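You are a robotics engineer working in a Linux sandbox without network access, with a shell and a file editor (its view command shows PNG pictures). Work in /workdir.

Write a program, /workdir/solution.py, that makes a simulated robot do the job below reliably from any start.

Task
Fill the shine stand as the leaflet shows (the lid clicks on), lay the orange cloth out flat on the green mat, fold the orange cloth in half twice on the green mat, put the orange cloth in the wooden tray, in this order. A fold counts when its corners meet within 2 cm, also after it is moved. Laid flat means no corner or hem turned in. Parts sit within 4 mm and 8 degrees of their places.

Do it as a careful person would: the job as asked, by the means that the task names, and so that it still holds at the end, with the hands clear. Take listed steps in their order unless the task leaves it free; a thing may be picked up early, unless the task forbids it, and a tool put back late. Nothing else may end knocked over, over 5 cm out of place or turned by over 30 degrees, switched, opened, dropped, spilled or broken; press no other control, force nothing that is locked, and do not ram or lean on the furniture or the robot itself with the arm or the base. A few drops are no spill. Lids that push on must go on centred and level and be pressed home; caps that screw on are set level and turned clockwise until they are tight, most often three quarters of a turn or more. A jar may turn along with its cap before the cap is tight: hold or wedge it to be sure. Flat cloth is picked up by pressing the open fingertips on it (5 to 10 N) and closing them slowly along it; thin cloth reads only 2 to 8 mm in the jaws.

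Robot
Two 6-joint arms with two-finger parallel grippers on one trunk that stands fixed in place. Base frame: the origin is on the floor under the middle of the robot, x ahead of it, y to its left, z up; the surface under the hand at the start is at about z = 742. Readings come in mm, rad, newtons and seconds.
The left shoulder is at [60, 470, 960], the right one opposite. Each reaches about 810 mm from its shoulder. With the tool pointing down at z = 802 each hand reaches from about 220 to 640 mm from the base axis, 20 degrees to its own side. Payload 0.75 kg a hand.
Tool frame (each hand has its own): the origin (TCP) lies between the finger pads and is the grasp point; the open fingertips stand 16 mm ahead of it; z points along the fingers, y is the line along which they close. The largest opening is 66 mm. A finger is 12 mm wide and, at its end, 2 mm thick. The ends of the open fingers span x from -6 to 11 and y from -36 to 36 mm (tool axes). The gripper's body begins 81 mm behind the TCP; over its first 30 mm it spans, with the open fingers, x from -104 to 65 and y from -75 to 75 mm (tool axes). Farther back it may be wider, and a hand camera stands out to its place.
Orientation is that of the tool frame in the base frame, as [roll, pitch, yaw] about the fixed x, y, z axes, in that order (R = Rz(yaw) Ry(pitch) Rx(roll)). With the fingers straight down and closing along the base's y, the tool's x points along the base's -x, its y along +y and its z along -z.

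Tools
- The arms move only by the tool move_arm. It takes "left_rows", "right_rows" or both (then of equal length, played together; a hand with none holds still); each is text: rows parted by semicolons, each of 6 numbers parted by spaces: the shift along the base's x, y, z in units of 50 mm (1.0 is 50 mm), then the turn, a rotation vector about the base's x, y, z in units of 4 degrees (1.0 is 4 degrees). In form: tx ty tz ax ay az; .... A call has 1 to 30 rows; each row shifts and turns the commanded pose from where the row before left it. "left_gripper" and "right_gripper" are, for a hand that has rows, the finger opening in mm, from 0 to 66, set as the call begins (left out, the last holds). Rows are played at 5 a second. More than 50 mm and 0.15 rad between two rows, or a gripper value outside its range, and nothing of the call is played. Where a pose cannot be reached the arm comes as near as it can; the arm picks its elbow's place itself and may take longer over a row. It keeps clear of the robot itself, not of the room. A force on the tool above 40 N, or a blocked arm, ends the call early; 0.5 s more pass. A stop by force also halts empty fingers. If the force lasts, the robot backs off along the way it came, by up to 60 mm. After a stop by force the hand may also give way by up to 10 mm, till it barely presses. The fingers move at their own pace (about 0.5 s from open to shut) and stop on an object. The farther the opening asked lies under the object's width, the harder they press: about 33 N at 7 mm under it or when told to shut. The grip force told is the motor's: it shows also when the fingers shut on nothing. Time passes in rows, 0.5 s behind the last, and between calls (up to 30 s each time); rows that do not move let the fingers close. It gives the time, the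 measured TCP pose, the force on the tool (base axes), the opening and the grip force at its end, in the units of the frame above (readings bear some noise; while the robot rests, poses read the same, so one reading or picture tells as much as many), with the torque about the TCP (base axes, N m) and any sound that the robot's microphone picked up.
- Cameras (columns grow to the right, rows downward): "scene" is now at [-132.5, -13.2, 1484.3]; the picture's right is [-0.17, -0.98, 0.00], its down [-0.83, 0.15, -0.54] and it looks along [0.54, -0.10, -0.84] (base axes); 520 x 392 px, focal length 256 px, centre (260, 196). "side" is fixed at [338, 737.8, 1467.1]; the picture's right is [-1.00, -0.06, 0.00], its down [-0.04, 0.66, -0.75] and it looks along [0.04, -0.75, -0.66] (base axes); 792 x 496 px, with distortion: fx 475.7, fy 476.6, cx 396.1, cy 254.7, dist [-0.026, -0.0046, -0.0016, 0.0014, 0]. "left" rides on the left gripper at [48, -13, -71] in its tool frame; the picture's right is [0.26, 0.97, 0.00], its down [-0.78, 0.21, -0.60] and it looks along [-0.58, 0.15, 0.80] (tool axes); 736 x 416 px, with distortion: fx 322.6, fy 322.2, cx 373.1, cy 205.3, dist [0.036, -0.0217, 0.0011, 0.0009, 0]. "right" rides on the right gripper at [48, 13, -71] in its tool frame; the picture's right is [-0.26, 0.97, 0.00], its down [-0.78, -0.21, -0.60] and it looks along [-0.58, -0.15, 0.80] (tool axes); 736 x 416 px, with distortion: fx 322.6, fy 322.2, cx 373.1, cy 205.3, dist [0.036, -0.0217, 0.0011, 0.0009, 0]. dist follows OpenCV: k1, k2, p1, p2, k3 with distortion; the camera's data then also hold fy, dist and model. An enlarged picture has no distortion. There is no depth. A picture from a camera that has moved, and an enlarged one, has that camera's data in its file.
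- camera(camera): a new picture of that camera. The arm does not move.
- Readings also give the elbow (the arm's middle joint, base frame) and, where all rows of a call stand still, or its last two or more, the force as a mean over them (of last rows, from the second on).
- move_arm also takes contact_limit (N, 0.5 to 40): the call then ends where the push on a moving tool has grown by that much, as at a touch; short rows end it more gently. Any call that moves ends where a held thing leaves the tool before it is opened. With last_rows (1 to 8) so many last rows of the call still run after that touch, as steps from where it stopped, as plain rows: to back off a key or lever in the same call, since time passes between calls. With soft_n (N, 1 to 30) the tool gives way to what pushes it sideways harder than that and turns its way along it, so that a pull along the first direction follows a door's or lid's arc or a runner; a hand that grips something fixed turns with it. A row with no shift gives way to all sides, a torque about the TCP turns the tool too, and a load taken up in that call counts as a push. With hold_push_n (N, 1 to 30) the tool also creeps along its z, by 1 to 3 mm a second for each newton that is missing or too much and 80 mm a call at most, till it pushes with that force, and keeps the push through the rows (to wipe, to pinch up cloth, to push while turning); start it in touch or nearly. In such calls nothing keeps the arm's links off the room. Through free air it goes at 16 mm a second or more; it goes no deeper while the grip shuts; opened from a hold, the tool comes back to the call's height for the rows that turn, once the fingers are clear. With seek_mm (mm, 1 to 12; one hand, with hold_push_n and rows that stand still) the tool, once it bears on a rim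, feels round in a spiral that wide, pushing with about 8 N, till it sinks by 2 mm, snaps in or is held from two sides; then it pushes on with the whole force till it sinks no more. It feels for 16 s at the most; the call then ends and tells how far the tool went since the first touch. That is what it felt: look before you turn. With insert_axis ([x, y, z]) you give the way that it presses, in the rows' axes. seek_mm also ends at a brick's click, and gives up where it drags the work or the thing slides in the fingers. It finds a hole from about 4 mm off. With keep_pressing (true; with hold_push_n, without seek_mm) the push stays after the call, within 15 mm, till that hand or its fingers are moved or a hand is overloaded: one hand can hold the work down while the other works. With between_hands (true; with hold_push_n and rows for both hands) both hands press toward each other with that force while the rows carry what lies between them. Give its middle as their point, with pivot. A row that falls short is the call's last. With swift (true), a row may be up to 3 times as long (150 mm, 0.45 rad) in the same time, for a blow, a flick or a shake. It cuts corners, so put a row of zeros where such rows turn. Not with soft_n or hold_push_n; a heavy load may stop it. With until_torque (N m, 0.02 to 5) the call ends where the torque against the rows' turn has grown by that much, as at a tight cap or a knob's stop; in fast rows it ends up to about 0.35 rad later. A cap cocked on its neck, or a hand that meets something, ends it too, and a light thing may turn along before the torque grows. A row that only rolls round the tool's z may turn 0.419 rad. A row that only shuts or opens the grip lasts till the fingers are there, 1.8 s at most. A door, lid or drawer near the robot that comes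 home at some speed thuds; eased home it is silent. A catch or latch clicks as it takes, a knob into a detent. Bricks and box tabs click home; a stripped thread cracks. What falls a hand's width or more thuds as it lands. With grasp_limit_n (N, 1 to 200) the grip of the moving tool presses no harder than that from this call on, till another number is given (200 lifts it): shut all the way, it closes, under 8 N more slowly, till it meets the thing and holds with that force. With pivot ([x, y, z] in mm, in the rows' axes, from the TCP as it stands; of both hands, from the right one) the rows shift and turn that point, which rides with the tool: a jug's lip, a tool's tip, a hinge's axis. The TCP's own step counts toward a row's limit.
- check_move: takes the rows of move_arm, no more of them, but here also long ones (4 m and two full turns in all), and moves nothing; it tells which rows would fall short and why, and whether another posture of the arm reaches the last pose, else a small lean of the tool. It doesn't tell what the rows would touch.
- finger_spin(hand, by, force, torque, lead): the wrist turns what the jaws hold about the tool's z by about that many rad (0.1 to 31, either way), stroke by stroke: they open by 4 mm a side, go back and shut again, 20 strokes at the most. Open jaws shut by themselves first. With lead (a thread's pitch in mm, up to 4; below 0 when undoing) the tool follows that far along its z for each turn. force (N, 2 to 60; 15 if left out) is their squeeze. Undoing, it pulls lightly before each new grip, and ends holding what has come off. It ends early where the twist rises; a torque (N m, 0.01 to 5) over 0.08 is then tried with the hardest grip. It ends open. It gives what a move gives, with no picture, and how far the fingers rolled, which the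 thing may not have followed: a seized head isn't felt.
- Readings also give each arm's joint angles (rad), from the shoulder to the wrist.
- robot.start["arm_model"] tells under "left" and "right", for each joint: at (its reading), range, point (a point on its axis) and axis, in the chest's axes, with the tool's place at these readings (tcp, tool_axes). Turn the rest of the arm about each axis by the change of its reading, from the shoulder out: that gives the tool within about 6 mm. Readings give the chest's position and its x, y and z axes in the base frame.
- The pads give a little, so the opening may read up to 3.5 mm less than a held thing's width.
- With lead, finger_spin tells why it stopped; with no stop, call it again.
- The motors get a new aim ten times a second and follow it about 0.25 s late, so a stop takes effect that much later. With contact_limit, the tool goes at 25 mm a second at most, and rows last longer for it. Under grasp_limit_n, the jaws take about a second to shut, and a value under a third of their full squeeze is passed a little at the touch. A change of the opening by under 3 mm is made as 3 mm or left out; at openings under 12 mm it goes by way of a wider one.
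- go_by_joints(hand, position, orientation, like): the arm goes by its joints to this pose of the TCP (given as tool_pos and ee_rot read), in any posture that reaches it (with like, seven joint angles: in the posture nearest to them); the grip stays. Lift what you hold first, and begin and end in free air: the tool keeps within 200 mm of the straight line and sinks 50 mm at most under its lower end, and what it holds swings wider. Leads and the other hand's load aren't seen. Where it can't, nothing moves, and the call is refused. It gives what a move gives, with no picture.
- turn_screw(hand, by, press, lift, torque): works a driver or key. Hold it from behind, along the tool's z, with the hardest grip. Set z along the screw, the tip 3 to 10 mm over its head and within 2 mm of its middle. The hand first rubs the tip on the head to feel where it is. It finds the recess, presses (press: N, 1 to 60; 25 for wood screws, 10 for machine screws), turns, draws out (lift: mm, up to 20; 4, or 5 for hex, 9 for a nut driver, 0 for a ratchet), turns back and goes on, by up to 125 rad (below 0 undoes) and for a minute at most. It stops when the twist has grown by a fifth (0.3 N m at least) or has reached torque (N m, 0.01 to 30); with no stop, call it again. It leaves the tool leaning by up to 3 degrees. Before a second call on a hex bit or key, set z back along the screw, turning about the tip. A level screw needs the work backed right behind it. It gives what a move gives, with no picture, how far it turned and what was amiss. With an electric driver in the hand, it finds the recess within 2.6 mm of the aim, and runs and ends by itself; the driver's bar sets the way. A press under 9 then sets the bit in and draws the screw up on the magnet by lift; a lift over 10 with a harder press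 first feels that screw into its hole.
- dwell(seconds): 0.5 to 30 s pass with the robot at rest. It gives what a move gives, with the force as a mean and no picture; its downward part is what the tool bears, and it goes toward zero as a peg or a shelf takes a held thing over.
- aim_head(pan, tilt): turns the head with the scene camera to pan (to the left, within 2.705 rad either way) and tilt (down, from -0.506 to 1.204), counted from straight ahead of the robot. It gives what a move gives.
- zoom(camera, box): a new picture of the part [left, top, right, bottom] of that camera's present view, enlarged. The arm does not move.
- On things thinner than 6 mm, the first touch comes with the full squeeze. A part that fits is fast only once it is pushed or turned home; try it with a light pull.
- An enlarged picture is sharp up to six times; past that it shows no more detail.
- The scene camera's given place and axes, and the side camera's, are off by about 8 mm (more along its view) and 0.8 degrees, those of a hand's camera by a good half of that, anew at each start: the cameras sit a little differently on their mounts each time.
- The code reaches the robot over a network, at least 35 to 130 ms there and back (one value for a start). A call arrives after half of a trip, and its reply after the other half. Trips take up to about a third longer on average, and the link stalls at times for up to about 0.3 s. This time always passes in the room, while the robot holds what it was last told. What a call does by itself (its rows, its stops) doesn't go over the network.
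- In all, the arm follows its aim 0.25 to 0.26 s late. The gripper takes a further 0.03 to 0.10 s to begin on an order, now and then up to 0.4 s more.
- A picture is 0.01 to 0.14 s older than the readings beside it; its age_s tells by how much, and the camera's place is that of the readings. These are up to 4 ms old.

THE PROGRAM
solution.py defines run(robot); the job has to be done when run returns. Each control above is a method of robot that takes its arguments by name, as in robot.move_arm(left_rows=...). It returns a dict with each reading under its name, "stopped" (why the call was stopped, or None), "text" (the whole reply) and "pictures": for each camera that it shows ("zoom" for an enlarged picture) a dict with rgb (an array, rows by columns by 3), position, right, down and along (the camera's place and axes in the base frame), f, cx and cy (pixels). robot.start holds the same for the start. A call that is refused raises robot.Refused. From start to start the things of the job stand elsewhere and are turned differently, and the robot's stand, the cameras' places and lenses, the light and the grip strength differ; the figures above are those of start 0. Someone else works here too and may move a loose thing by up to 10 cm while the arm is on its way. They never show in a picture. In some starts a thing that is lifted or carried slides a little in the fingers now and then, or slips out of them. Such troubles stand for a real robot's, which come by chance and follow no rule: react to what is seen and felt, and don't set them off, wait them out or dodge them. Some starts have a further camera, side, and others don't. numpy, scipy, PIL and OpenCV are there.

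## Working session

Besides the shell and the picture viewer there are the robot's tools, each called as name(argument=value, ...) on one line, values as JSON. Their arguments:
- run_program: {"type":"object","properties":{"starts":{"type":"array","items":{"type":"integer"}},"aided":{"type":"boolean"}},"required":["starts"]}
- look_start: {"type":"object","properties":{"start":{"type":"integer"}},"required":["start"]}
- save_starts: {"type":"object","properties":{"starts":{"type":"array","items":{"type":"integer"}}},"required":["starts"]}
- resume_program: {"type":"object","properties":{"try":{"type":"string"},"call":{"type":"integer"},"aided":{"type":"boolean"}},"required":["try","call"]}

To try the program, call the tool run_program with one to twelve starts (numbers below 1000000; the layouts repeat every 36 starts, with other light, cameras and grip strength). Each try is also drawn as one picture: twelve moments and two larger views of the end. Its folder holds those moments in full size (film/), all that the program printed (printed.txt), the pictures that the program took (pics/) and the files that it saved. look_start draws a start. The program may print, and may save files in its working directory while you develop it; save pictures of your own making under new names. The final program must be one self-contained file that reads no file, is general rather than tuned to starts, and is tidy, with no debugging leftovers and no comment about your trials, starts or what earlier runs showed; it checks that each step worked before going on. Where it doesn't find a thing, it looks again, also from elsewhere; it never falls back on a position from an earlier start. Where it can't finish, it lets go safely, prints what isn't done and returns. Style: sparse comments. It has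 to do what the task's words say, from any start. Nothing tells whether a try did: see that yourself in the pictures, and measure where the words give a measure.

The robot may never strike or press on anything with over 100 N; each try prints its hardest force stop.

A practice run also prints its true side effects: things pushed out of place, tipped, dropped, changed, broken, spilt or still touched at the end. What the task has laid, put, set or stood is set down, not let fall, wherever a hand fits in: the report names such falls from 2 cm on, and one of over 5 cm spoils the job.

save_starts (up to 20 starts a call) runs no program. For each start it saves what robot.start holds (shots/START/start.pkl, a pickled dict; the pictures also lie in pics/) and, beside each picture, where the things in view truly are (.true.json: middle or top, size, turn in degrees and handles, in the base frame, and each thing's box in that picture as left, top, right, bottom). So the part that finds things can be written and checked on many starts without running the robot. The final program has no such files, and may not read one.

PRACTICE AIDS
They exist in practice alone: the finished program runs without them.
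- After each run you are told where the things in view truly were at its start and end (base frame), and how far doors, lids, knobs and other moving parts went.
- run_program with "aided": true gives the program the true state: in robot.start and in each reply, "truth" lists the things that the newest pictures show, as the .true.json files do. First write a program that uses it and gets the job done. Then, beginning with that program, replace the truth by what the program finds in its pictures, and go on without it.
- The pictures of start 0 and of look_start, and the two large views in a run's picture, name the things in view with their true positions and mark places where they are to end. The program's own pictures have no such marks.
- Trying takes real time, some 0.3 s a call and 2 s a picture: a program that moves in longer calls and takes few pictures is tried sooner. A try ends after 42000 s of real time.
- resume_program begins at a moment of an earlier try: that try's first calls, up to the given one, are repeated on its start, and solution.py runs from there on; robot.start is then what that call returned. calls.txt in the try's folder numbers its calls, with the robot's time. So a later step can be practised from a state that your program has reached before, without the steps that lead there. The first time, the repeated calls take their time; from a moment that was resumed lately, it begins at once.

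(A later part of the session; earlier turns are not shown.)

```bash
cd /workdir; wc -l src/*.py dev/*.py; cat solution.py
```

```text
   206 src/calib.py
    52 src/clear.py
    96 src/clothvis.py
   468 src/core.py
    79 src/devlib.py
   105 src/exp.py
   253 src/fill.py
   186 src/things.py
    22 dev/a1.py
     7 dev/a2.py
    25 dev/a3.py
    24 dev/a4.py
    27 dev/a5.py
     9 dev/a6.py
    47 dev/a7.py
    20 dev/a8.py
    23 dev/a9.py
    18 dev/carve.py
    20 dev/data.py
     6 dev/fill019.py
    31 dev/kin.py
    35 dev/lib0.py
    15 dev/mont.py
    25 dev/offcal.py
    16 dev/survey017.py
     6 dev/t_cal.py
    17 dev/t_col.py
    34 dev/t_dim.py
    12 dev/t_f.py
    13 dev/t_s.py
    25 dev/tray016.py
    87 dev/vis.py
  2009 total
import sys; sys.path.insert(0,'/workdir/src')
from fill import *
def run(robot):
    rig,mat=begin(robot); f=Filling(rig,mat); f.find_stand()
    for p in f.parts:
        if not any(f.put(p) for _ in range(3)): break
    peek(rig,f.stand.p+30*UP,170)
    checkpoint(rig,mat,'filled')
```

```bash
cd /workdir; cat src/core.py
```

```text
import copy

import cv2
import numpy as np
from scipy import ndimage
from scipy.optimize import least_squares
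from scipy.spatial.transform import Rotation

# ---------------------------------------------------------------- geometry (mm, rad)

UP = np.array([0.0, 0.0, 1.0])
TOOL_DOWN = np.diag([-1.0, 1.0, -1.0])
POSE_SCALE = np.array([1, 1, 1, 0.003, 0.003, 0.003])
MAT_Z = 742.0
TABLE_Z = MAT_Z - 2


def rot(vector):
    return cv2.Rodrigues(np.asarray(vector, float))[0]


def rotvec(matrix):
    return Rotation.from_matrix(matrix).as_rotvec()


def rot_y(angle):
    c, s = np.cos(angle), np.sin(angle)
    return np.array([[c, 0, s], [0, 1, 0], [-s, 0, c]])


def rot_z(angle):
    c, s = np.cos(angle), np.sin(angle)
    return np.array([[c, -s, 0], [s, c, 0], [0, 0, 1]])


def norm(vector):
    return np.linalg.norm(vector, axis=-1)


def unit(vector):
    vector = np.asarray(vector, float)
    return vector / (norm(vector)[..., None] + 1e-12)


def wrap(angle, period=2 * np.pi):
    return (angle + period / 2) % period - period / 2


def heading(vector):
    return np.arctan2(vector[1], vector[0])


def towards(angle):
    return np.array([np.cos(angle), np.sin(angle), 0.0])


def at_height(point, z):
    return np.array([point[0], point[1], z], float)


def meet_level(origin, rays, z):
    return origin + rays * ((z - origin[2]) / np.minimum(rays[..., 2], -0.02))[..., None]


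def segment(a, b, count):
    """Points along a line, and its direction at each."""
    a, b = np.array(a, float), np.array(b, float)
    steps = (np.arange(count)[:, None] + 0.5) / count
    return a + steps * (b - a), np.tile(unit(b - a), (count, 1))


def join(curves):
    return [np.concatenate(column) for column in zip(*curves)]


def rectangle(centre, half_x, half_y, count, trim=0.0):
    signs = np.array([[1, 1, 0], [-1, 1, 0], [-1, -1, 0], [1, -1, 0]])
    corners = centre + signs * [half_x, half_y, 0]
    return join(segment(a + trim * unit(b - a), b - trim * unit(b - a), count)
                for a, b in zip(corners, np.roll(corners, -1, 0)))


def circle(centre, radius, count):
    a = np.arange(count) * 2 * np.pi / count
    return (centre + radius * np.c_[np.cos(a), np.sin(a), 0 * a],
            np.c_[-np.sin(a), np.cos(a), 0 * a])


def box_distance(points, half, radius):
    """Signed distance in the plane from a rectangle that is grown by radius."""
    out = np.abs(points[..., :2]) - half
    return norm(np.maximum(out, 0)) + np.minimum(out.max(-1), 0) - radius


class Pose:
    def __init__(self, position, axes=None):
        self.p = np.array(position, float)
        self.R = np.eye(3) if axes is None else axes

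    def __matmul__(self, other):
        return Pose(self.apply(other.p), self.R @ other.R)

    def apply(self, points):
        return np.asarray(points, float) @ self.R.T + self.p

    def local(self, points):
        return (np.asarray(points, float) - self.p) @ self.R

    def inverse(self):
        return Pose(-self.p @ self.R, self.R.T)

    def shifted(self, shift):
        return Pose(self.p + shift, self.R)

    def moved(self, twist):
        return Pose(self.p + twist[:3], rot(twist[3:6]) @ self.R)

    def twist_to(self, other):
        return np.r_[other.p - self.p, rotvec(other.R @ self.R.T)]

    @property
    def yaw(self):
        return heading(self.R[:, 1]) - np.pi / 2


class Trouble(Exception):
    """A step that could not be done."""


# ---------------------------------------------------------------- pictures

class View:
    """A picture with the camera that took it."""

    def __init__(self, picture):
        self.rgb = picture["rgb"]
        u, _, v = np.linalg.svd(np.c_[picture["right"], picture["down"], picture["along"]])
        self.pose = Pose(picture["position"], u @ v)
        self.focal = np.array([picture["f"], picture.get("fy", picture["f"])])
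        self.centre = np.array([picture["cx"], picture["cy"]]) - 0.5
        self.dist = np.array(picture.get("dist", np.zeros(5)), float)
        self.size = np.array(self.rgb.shape[1::-1])
        self.hidden = np.zeros(self.rgb.shape[:2], np.uint8)

    def placed(self, pose):
        view = copy.copy(self)
        view.pose = pose
        return view

    def moved(self, twist):
        return self.placed(self.pose.moved(twist))

    def project(self, points):
        local = self.pose.local(points)
        depth = np.maximum(local[..., 2], 1e-3)
        x, y = local[..., 0] / depth, local[..., 1] / depth
        if self.dist.any():
            k1, k2, p1, p2, k3 = self.dist
            r = np.minimum(x * x + y * y, 2.2)
            gain = 1 + r * (k1 + r * (k2 + r * k3))
            a, b = np.clip(x, -2, 2), np.clip(y, -2, 2)
            x = x * gain + 2 * p1 * a * b + p2 * (r + 2 * a * a)
            y = y * gain + p1 * (r + 2 * b * b) + 2 * p2 * a * b
        return np.stack([x, y], -1) * self.focal + self.centre

    def rays(self, pixels):
        flat = (np.asarray(pixels, float) - self.centre) / self.focal
        if self.dist.any():
            flat = cv2.undistortPoints(flat.reshape(-1, 1, 2), np.eye(3), self.dist).reshape(flat.shape)
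        return np.concatenate([flat, np.ones(flat.shape[:-1] + (1,))], -1) @ self.pose.R.T

    def on_level(self, pixels, z):
        return meet_level(self.pose.p, self.rays(pixels), z)

    def inside(self, pixels, margin=0):
        return ((pixels >= margin) & (pixels <= self.size - 1 - margin)).all(-1)

    def scale(self, points):
        """Pixels to the millimetre."""
        return self.focal[0] / np.maximum(self.pose.local(points)[..., 2], 1.0)

    def across(self, points, tangents):
        """Pixels of points on a curve, and the curve's normals in the picture."""
        pixels = self.project(points)
        along = unit(self.project(points + 0.2 * tangents) - pixels)
        return pixels, np.c_[-along[:, 1], along[:, 0]]


def sample(image, pixels):
    shape = pixels.shape[:-1]
    grid = np.clip(pixels, -9999, 9999).reshape(-1, shape[-1], 2).astype(np.float32)
    values = cv2.remap(image, grid[..., 0], grid[..., 1], cv2.INTER_LINEAR, borderMode=cv2.BORDER_REPLICATE)
    return values.reshape(shape + image.shape[2:])


def blur(image, sigma):
    return cv2.GaussianBlur(image.astype(np.float32), (0, 0), sigma)


def disc(radius):
    return cv2.getStructuringElement(cv2.MORPH_ELLIPSE, (2 * int(radius) + 1,) * 2)


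def profiles(image, pixels, normals, offsets, spread=(0,)):
    """The image across a curve at each of its pixels, averaged a little along it."""
    along = np.c_[normals[:, 1], -normals[:, 0]][:, None]
    lines = pixels[:, None] + offsets[:, None] * normals[:, None]
    return np.mean([sample(image, lines + step * along) for step in spread], 0)


def peaks(scores, offsets):
    """Offset and height of the highest peak in each row."""
    best = np.clip(scores.argmax(1), 1, len(offsets) - 2)
    a, b, c = (scores[np.arange(len(scores)), best + k] for k in (-1, 0, 1))
    part = np.clip(0.5 * (a - c) / np.minimum(a - 2 * b + c, -1e-9), -1, 1)
    return offsets[best] + part * (offsets[1] - offsets[0]), np.where((b >= a) & (b >= c), b, 0)


def greenness(rgb):
    smooth = blur(rgb, 0.7) + 6
    red, green, blue = np.moveaxis(smooth, -1, 0)
    return (green - red - 2 * np.maximum(blue - 1.15 * green, 0)) / (green + red)


def largest_blob(mask):
    count, labels, stats, _ = cv2.connectedComponentsWithStats(mask.astype(np.uint8))
    if count < 2:
        return np.zeros(mask.shape, np.uint8)
    return (labels == 1 + stats[1:, cv2.CC_STAT_AREA].argmax()).astype(np.uint8)


def outline(mask):
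    contours = cv2.findContours(mask.astype(np.uint8), cv2.RETR_EXTERNAL, cv2.CHAIN_APPROX_NONE)[0]
    return max(contours, key=cv2.contourArea)[:, 0].astype(float)


def solve(residuals, start, scale, **options):
    """Robust least squares with steps sized by scale."""
    scale = np.asarray(scale, float)

    def jacobian(x):
        here = residuals(x)
        return np.array([(residuals(x + step) - here) / step.sum() for step in np.diag(scale * 0.1)]).T

    options = {"loss": "soft_l1", "max_nfev": 25, "xtol": 1e-4, "ftol": 1e-5, **options}
    return least_squares(residuals, start, jacobian, x_scale=scale, **options)


# ---------------------------------------------------------------- arms

UPPER_ARM, ELBOW_OFFSET, FOREARM, HAND = 305.85, 0.196, 300.0, 200.0
STIFFNESS = np.array([300e3, 300e3, 220e3, 100e3, 100e3, 30e3])  # N mm / rad
FINGERTIP = np.array([3.0, 0.0, 16.0])
# Calibration: joint zeros, camera shift and turn on its mount, shift of the shoulder.
CALIBRATION_SPREAD = np.array([0.025, 0.01, 0.01, 0.05, 0.04, 0.05, 4, 4, 4, 0.008, 0.008, 0.008, 14, 14, 2.5])


class Arm:
    def __init__(self, side, start):
        self.side = side
        model = start["arm_model"][side]
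        self.shoulder = np.round(np.add(model["point"][1], start["chest position"]))
        self.sense = np.sign(model["axis"][0][2])
        self.limits = np.delete(model["range"], 2, 0)
        self.calibration = np.zeros(15)
        # How far each joint's command has to lead it while it turns backward, and forward.
        self.lead = np.array([[-3, -26, -23, -4, -5, -8], [3, -4, 0, 4, 5, 8]]) / 1000
        self.drift = np.zeros(6)
        self.push = np.zeros(3)
        self.read(start)
        self.mount_as_read = self.reading.inverse() @ View(start["pictures"][side]).pose
        self.command = self.reading
        self.aim = self.pose

    def read(self, reply):
        axes = Rotation.from_euler("xyz", reply[self.side + "_ee_rot"]).as_matrix()
        self.reading = Pose(reply[self.side + "_tool_pos"], axes)
        self.joints = self.inverse(self.reading, np.delete(reply[self.side + "_joint angles"], 2))
        self.opening = reply[self.side + "_opening"]
        self.force = np.array(reply.get(self.side + "_mean force", reply[self.side + "_force"]))

    def chain(self, q):
        """Tool pose, and a point and the direction of each joint's axis."""
        waist = rot_z(self.sense * q[0])
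        elbow = self.shoulder + waist @ rot_y(q[1] + ELBOW_OFFSET) @ UP * UPPER_ARM
        forearm = waist @ rot_y(q[1] + q[2]) @ rot_z(self.sense * q[3])
        wrist = elbow + forearm[:, 2] * FOREARM
        axes = forearm @ rot_y(q[4]) @ rot_z(self.sense * q[5])
        points = [self.shoulder, self.shoulder, elbow, wrist, wrist, wrist]
        directions = [self.sense * UP, waist[:, 1], waist[:, 1], self.sense * forearm[:, 2],
                      forearm[:, 1], self.sense * axes[:, 2]]
        return Pose(wrist + axes[:, 2] * HAND, axes), np.array(points), np.array(directions)

    def forward(self, q):
        return self.chain(q)[0]

    def inverse(self, pose, near=None):
        wrist = pose.p - pose.R[:, 2] * HAND - self.shoulder
        span = min(norm(wrist), UPPER_ARM + FOREARM - 0.01)
        lift = np.arccos((span ** 2 + UPPER_ARM ** 2 - FOREARM ** 2) / (2 * span * UPPER_ARM))
        bend = np.arccos((span ** 2 - UPPER_ARM ** 2 - FOREARM ** 2) / (2 * UPPER_ARM * FOREARM))
        q0 = heading(wrist)
        q1 = np.arctan2(norm(wrist[:2]), wrist[2]) - lift - ELBOW_OFFSET
        q2 = bend + ELBOW_OFFSET
        m = (rot_z(q0) @ rot_y(q1 + q2)).T @ pose.R
        q3, q4, q5 = heading(m[:, 2]), np.arccos(np.clip(m[2, 2], -1, 1)), np.arctan2(m[2, 1], -m[2, 0])
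        if near is not None and near[4] < 0:
            q3, q4, q5 = wrap(q3 + np.pi), -q4, wrap(q5 + np.pi)
        return np.array([self.sense * q0, q1, q2, self.sense * q3, q4, self.sense * q5])

    def true_pose(self, q, calibration):
        return self.forward(q + calibration[:6]).shifted(calibration[12:])

    def mount(self, calibration):
        return self.mount_as_read.moved(calibration[6:12])

    def camera(self, q, calibration):
        return self.true_pose(q, calibration) @ self.mount(calibration)

    @property
    def pose(self):
        return self.true_pose(self.joints, self.calibration)

    def joints_for(self, pose):
        return self.inverse(pose.shifted(-self.calibration[12:])) - self.calibration[:6]

    def reaches(self, pose, margin=12.0):
        wrist = pose.p - pose.R[:, 2] * HAND - self.calibration[12:]
        return norm(wrist - self.shoulder) < UPPER_ARM + FOREARM - margin

    def can_take(self, pose):
        q = self.joints_for(pose)
        return (self.reaches(pose) and q[4] > 0.25
                and (q > self.limits[:, 0] + 0.08).all() and (q < self.limits[:, 1] - 0.08).all())

    def outward(self, point):
        return heading(np.asarray(point) - self.shoulder)

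    def tool(self, point, yaw, lean=0.0):
        """The tool at point, turned by yaw, its fingers leaning away from the shoulder."""
        out = self.outward(point)
        return Pose(point, rot_z(out) @ rot_y(-lean) @ rot_z(yaw - out) @ TOOL_DOWN)

    @property
    def home(self):
        return self.tool(self.shoulder + [230, 0, 70], 0.0)

    def easy_tool(self, point, yaw, lean=0.0):
        """Like tool, but leaning further where the arm would not reach."""
        while lean < 1.5 and not self.reaches(self.tool(point, yaw, lean), 25):
            lean += 0.03
        return self.tool(point, yaw, lean)

    def row(self, pose, push):
        """The next row, allowing for the sag, friction and give of the joints."""
        q = self.joints_for(pose)
        _, points, directions = self.chain(q)
        levers = np.cross(directions, pose.p - points) / STIFFNESS[:, None]
        change = q - self.joints_for(self.aim) + levers @ (push - self.push)
        self.drift = np.clip(self.drift + change / 0.0015, -1, 1)
        backward, forward = self.lead[0] - [0, 0.02 * (np.sin(q[1]) - 0.2), 0, 0, 0, 0], self.lead[1]
        lead = backward + (forward - backward) * (self.drift + 1) / 2
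        twist = self.command.twist_to(self.forward(q + lead + levers @ push))
        twist /= max(1, norm(twist[:3]) / 49.5, norm(twist[3:]) / 0.148)
        self.command, self.aim, self.push = self.command.moved(twist), pose, push
        return " ".join("%.5f" % v for v in np.r_[twist[:3] / 50, np.degrees(twist[3:]) / 4])

    def learn(self):
        """Adapts the leads to what a move in free air fell short by."""
        miss = np.clip(self.joints_for(self.aim) - self.joints, -0.008, 0.008)
        self.lead += 0.45 * miss * np.array([self.drift < -0.7, self.drift > 0.7])

    def restart(self, command):
        self.aim, self.command, self.push, self.drift = self.pose, command, np.zeros(3), np.zeros(6)

    def line(self, start, goal, count):
        """Poses along a straight line; the tool turns the way that the wrist allows."""
        def split(pose):
            swing = np.cross(-UP, pose.R[:, 2])
            swing = unit(swing) * np.arccos(np.clip(-pose.R[2, 2], -1, 1))
            out = self.outward(pose.p)
            return np.r_[pose.p, swing, out + wrap(Pose(pose.p, rot(-swing) @ pose.R).yaw - out)]

        a, b = split(start), split(goal)
        count = max(count, int(np.ceil(norm((b - a)[3:]) / 0.125)))
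        return [Pose(v[:3], rot(v[3:6]) @ rot_z(v[6]) @ TOOL_DOWN) for v in np.linspace(a, b, count + 1)[1:]]


class Rig:
    """The robot, in a frame in which the mat lies level."""

    def __init__(self, robot):
        self.robot = robot
        self.left, self.right = self.arms = [Arm(side, robot.start) for side in ("left", "right")]
        self.head = None
        self.reply = robot.start

    def take(self, reply):
        self.reply = reply
        for arm in self.arms:
            arm.read(reply)
        return reply

    def play(self, paths, grip=None, push=None, free=True, **options):
        """Plays equally long lists of poses; each hand's push (N) goes over to push on the way."""
        count = len(next(iter(paths.values())))
        pushes = {arm: np.linspace(arm.push, np.zeros(3) if push is None else push, count + 1)[1:] for arm in paths}
        for first in range(0, count, 30):
            call = dict(options)
            for arm, poses in paths.items():
                rows = map(arm.row, poses[first:first + 30], pushes[arm][first:first + 30])
                call[arm.side + "_rows"] = ";".join(rows)
                if grip is not None:
                    call[arm.side + "_gripper"] = float(grip)
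            reply = self.take(self.robot.move_arm(**call))
            if reply["stopped"] or "out of reach" in reply["text"]:
                for arm in paths:
                    self.jump(arm, arm.pose.shifted(2 * UP))
                return False
        if free and push is None:
            for arm in paths:
                arm.learn()
        return True

    def move(self, routes, step=40.0, rows=1, rest=0, **options):
        """Moves each hand through its list of poses in straight lines, step mm a row."""
        paths = {arm: [arm.aim] for arm in routes}
        for goals in zip(*routes.values()):
            legs = [(arm, paths[arm][-1], goal) for arm, goal in zip(routes, goals)]
            count = max(len(arm.line(a, b, max(rows, int(np.ceil(norm(b.p - a.p) / step))))) for arm, a, b in legs)
            for arm, a, b in legs:
                paths[arm] += arm.line(a, b, count)
        return self.play({arm: path[1:] + path[-1:] * rest for arm, path in paths.items()}, **options)

    def settle(self, goals, tolerance=1.0, tries=4):
        """Corrects the hands in free air until they are at their goals."""
        for _ in range(tries):
            off = [arm for arm, goal in goals.items()
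                   if norm(arm.pose.twist_to(goal) * [1, 1, 0.5, 50, 50, 20]) > tolerance]
            if not off:
                break
            for arm in off:
                arm.aim, arm.drift = arm.pose, np.zeros(6)
            self.move({arm: [goals[arm]] for arm in off}, step=10, rest=1)

    def jump(self, arm, pose):
        """An absolute move, after which the commanded pose is known."""
        q = arm.joints_for(pose) + arm.lead.mean(0)
        command = arm.forward(q)
        try:
            done = not self.take(self.robot.go_by_joints(
                hand=arm.side, position=command.p.tolist(), like=np.insert(q, 2, 0).tolist(),
                orientation=Rotation.from_matrix(command.R).as_euler("xyz").tolist()))["stopped"]
        except self.robot.Refused:
            done = False
        arm.restart(command if done else arm.reading)
        return done

    def park(self, *arms):
        self.move({arm: [arm.home] for arm in arms or self.arms})

    def head_view(self, point, radius):
        """An enlarged picture from the head that reaches radius mm to each side of point."""
        size = self.head.size
        half = np.minimum(radius * self.head.scale(point) * size / size[0], size / 2)
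        centre = np.clip(self.head.project(point), half, size - half)
        box = [float(v) for v in np.r_[centre - half, centre + half]]
        return View(self.robot.zoom(camera="scene", box=box)["pictures"]["zoom"]).placed(self.head.pose)
```

```bash
cd /workdir; cat src/things.py
```

```text
from core import *
from calib import *

# ---------------------------------------------------------------- rigid things

# Weights on the logarithms of red, green and blue that tell a piece from what is round it.
DARK, LIGHT, BLUE, YELLOW, RED = np.array([[-0.2, -0.3, -0.3], [0, 0.2, 0.7], [-0.6, 0, 0.6], [0.4, 0.3, -0.7],
                                           [0.8, -1.1, 0.3]])


def lathe(*rings, at=(0, 0)):
    """Points on circles, each given as (radius, height)."""
    return np.concatenate([circle(at_height(at, z), radius, 48)[0] for radius, z in rings])


def slab(half_x, half_y, low, high, rounding=0.0, at=(0, 0)):
    ball = lathe(*[(np.cos(a), np.sin(a)) for a in np.linspace(-1.5, 1.5, 9)])[::3] if rounding else np.zeros((1, 3))
    corners = [(at[0] + x * (half_x - rounding), at[1] + y * (half_y - rounding), z)
               for x in (-1, 1) for y in (-1, 1) for z in (low + rounding, high - rounding)]
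    return np.concatenate([corner + rounding * ball for corner in corners])


def log_colours(rgb):
    return np.log(blur(rgb, 0.7) + 8)


def silhouette(view, pose, pieces):
    """Points, pixels, outward normals and tints along the outlines of convex pieces, the top one first."""
    found, hulls = [], []
    for points, tint in pieces:
        pixels = view.project(pose.apply(points)).astype(np.float32)
        ring = cv2.convexHull(pixels, clockwise=True, returnPoints=False)[:, 0]
        ring = np.r_[ring, ring[0]]
        run = np.r_[0, np.cumsum(norm(np.diff(points[ring], axis=0)))]
        stops = np.linspace(0, run[-1], int(np.clip(run[-1] / 3, 16, 90)), endpoint=False) + 0.1
        spots, ahead = (np.stack([np.interp(stops + shift, run, column) for column in points[ring].T], -1)
                        for shift in (0, 0.2))
        at, normals = view.across(pose.apply(spots), (ahead - spots) @ pose.R.T)
        keep = view.inside(at, 3) & (sample(view.hidden, at[None])[0] == 0)
        for hull in hulls:
            keep &= [cv2.pointPolygonTest(hull, (float(x), float(y)), True) < -1 for x, y in at]
        hulls.append(pixels[ring])
        found.append((spots[keep], at[keep], normals[keep], np.tile(tint, (keep.sum(), 1))))
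    return join(found)


def match_edges(view, colours, pose, pieces, reach):
    """Finds the pieces' outlines within reach mm; also tells how many points were sought."""
    points, pixels, normals, tints = silhouette(view, pose, pieces)
    if len(points) == 0:
        return (points, pixels, normals), 0
    span = np.ceil(max(reach * view.scale(pose.apply(points)).mean(), 2))
    offsets = np.arange(-span, span + 0.1, 0.5)
    slopes = -np.gradient((profiles(colours, pixels, normals, offsets, (-1, 0, 1)) * tints[:, None]).sum(2), axis=1)
    shift, height = peaks(slopes * (1 - 0.5 * (offsets / span) ** 2), offsets)
    keep = height > 0.018
    return (points[keep], (pixels + shift[:, None] * normals)[keep], normals[keep]), len(points)


def fit_pose(views, pieces, pose, spread, reaches=(6, 3, 1.5, 0.8), pivot=(0, 0, 0)):
    """The pose that fits the pictures best, and the share of the outline that is seen there.

    spread tells how far the pose may shift along, and turn about, its own axes at pivot."""
    colours = [log_colours(view.rgb) for view in views]
    free = np.diag(np.array(spread, float))[np.flatnonzero(spread)]
    x, support = np.zeros(len(free)), 0.0

    def place(x):
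        return pose @ Pose(pivot).moved(x @ free) @ Pose(pivot).inverse()

    def errors(x):
        moved = place(x)
        return np.concatenate([misfit(view, moved.apply(points), pixels, normals)
                               for view, (points, pixels, normals) in zip(views, matches)])

    for reach in reaches:
        matches, sought = zip(*[match_edges(*pair, place(x), pieces, reach) for pair in zip(views, colours)])
        if len(errors(x)) < 14:
            return pose, 0.0
        slack = max(0.5, reach * views[0].scale(pose.apply(pivot)) / 4)
        x = solve(lambda x: np.r_[errors(x), x * 0.5], x, np.full(len(x), 0.1), loss="cauchy", f_scale=slack).x
        support = (np.abs(errors(x)) < 2 * slack).sum() / max(sum(sought), 30)
    return place(x), support


def level_grid(centre, half, z):
    return np.stack(np.mgrid[-half[0]:half[0]:2.0, -half[1]:half[1]:2.0, 0:1], -1)[:, :, 0] + at_height(centre, z)


def shades(view):
    """Red over green, green over blue and brightness, each against the table's wood."""
    logs = log_colours(view.rgb)
    image = np.dstack([logs[..., :2] - logs[..., 1:], logs[..., 1]])
    wood = (np.abs(image[..., :2] - [0.16, 0.4]) < [0.14, 0.2]).all(2) & (view.hidden == 0)
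    return image - np.float32(np.median(image[wood], 0) if wood.mean() > 0.05 else [0.15, 0.35, 4.9])


class Patch:
    """A level cut through a thing, and its shade with the leeway of that."""

    def __init__(self, z, half, radius, shade, leeway):
        self.z, self.half, self.radius, self.shade, self.leeway = z, half, radius, shade, leeway

    def scores(self, view, image, grid, yaws):
        pixels = view.project(grid + self.z * UP)
        like = np.exp(-0.5 * norm((image - self.shade) / self.leeway) ** 2) * (view.hidden == 0)
        plan = sample(like, pixels) * view.inside(pixels)
        size = int(norm(self.half) + self.radius + 10) // 2
        window = 2.0 * np.stack(np.mgrid[-size:size + 1, -size:size + 1], -1)
        scores = []
        for yaw in yaws:
            distance = box_distance(window @ rot_z(yaw)[:2, :2], self.half, self.radius)
            inside, border = distance < 0, (distance > 3) & (distance < 10)
            scores.append(cv2.filter2D(plan, -1, inside / inside.sum() - 0.7 * border / border.sum()))
        return np.maximum(scores, 0)


class Kind:
    """What a thing looks like; its own frame lies in the middle of its foot."""

    def __init__(self, name, half, radius, height, pieces, patches, period=0):
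        self.name, self.half, self.radius, self.height = name, np.array(half, float), radius, height
        self.pieces, self.patches, self.period = pieces, patches, np.radians(period)

    def refine(self, views, pose):
        reaches = (24, 12, 6, 3, 1.5, 0.8)[0 if self.half.min() > 100 else 2:]
        return fit_pose(views, self.pieces, pose, [6, 6, 0, 0, 0, 0.08 if self.period else 0], reaches)

    def search(self, view, centre, half, foot=TABLE_Z):
        """The likeliest pose of the thing, standing within half of centre, and its support."""
        grid = level_grid(centre, half, foot)
        yaws = np.radians(np.arange(0, 180, 6)) if self.period else [0.0]
        image = shades(view)
        scores = np.prod([patch.scores(view, image, grid, yaws) for patch in self.patches], 0) ** (1 / len(self.patches))
        top = scores.max(0)
        cells = np.argwhere((top == ndimage.maximum_filter(top, 11)) & (top > max(0.15, 0.5 * top.max())))
        fits = [self.refine([view], Pose(grid[i, j], rot_z(yaws[scores[:, i, j].argmax()] + turn)))
                for i, j in sorted(cells, key=lambda cell: -top[tuple(cell)])[:4]
                for turn in np.arange(0, max(self.period - 0.1, 0.1), np.pi / 2)]
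        return max(fits, key=lambda fit: fit[1], default=(None, 0.0))


TIN = Kind("wax tin", (0, 0), 26, 29,
           [(lathe((22.8, 29)), DARK), (lathe((24.6, 29)), LIGHT)],
           [Patch(29, (0, 0), 22, (0.07, -0.18, -0.8), (0.08, 0.07, 0.35))])
LID = Kind("tin lid", (0, 0), 27, 10,
           [(lathe((18.5, 10)), BLUE), (lathe((21.3, 10)), YELLOW), (lathe((27, 9), (27, 5)), BLUE)],
           [Patch(9, (0, 0), 26, (-0.56, -0.92, -0.6), (0.2, 0.2, 0.35))])
BRUSH = Kind("brush", (52, 14), 3, 30,
             [(slab(54.2, 16.3, 13, 30.5, 4), RED)],
             [Patch(24, (51, 13), 3, (0.56, -0.18, -0.65), (0.2, 0.14, 0.5))], period=180)
BOTTLE = Kind("bottle", (0, 0), 16, 70,
              [(lathe((9.6, 69.7), (9.6, 56.3)), DARK), (lathe((9.6, 56.3), (16, 48.3), (16, 31)), LIGHT),
               (lathe((16, 31), (16, 22.5)), DARK), (lathe((16, 22.5), (16, 0)), BLUE)],
              [Patch(64, (0, 0), 10, (-0.14, -0.32, -1.1), (0.1, 0.12, 0.6)),
               Patch(28, (0, 0), 13, (-0.13, -0.27, 0.3), (0.08, 0.1, 0.35))])
DAUBER = Kind("dauber", (0, 0), 13, 106,
              [(lathe((12.8, 104.3), (11, 88.3)), DARK), (lathe((11.4, 88.3), (11.4, 80)), YELLOW),
               (lathe((5.5, 80), (5.5, 2), (4, 0)), YELLOW)],
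              [Patch(98, (0, 0), 13, (-0.02, -0.22, -0.9), (0.08, 0.09, 0.55)),
               Patch(12, (18, 18), 1, (-0.33, -0.42, -0.5), (0.12, 0.12, 0.5))])

STAND_TOP, BUSH_TOP = 18.0, 38.0
TIN_POCKET, BOTTLE_POCKET, SLOT, BUSH = (-24.4, 50.1), (-24.4, -45.0), (35.6, 25.0), (35.5, -66.3)
STAND = Kind("shine stand", (65, 90), 0, STAND_TOP,
             [(lathe((5.6, BUSH_TOP), at=BUSH), DARK), (lathe((12, BUSH_TOP), (12, STAND_TOP), at=BUSH), YELLOW),
              (lathe((26.9, STAND_TOP), at=TIN_POCKET), DARK), (lathe((16.8, STAND_TOP), at=BOTTLE_POCKET), DARK),
              (slab(15.1, 52.1, STAND_TOP, STAND_TOP, at=SLOT), DARK)]
             + [(lathe((3.6, STAND_TOP), (2.5, STAND_TOP + 1), at=(56.3 * x, 81.2 * y)), BLUE)
                for x in (-1, 1) for y in (-1, 1)] + [(slab(65, 90, 0, STAND_TOP), YELLOW)],
             [Patch(14, (65, 90), 0, (0.12, 0.16, 0), (0.06, 0.08, 0.5))], period=360)
TRAY = Kind("wooden tray", (128, 114), 0, 26,
            [(slab(127, 113, 0, 25.5, 2), 0.5 * DARK + RED)],
            [Patch(16, (128, 114), 0, (0.2, 0, -0.6), (0.1, 0.12, 0.45))], period=180)


def find_plate(view, centre, half):
    """The blue plate of the next job, as a pose and half sides; None if it is not in view."""
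    grid = level_grid(centre, half, TABLE_Z + 6)
    pixels = view.project(grid)
    blue = (norm((sample(shades(view), pixels)[..., :2] - [-0.45, -0.66])) < 0.17) & view.inside(pixels)
    blue = cv2.morphologyEx(blue.astype(np.uint8), cv2.MORPH_OPEN, disc(2))
    if blue.sum() < 1500:
        return None
    middle, size, angle = cv2.minAreaRect(grid[largest_blob(blue) > 0][:, :2].astype(np.float32))
    return Pose(at_height(middle, TABLE_Z), rot_z(np.radians(angle))), np.array(size) / 2
```

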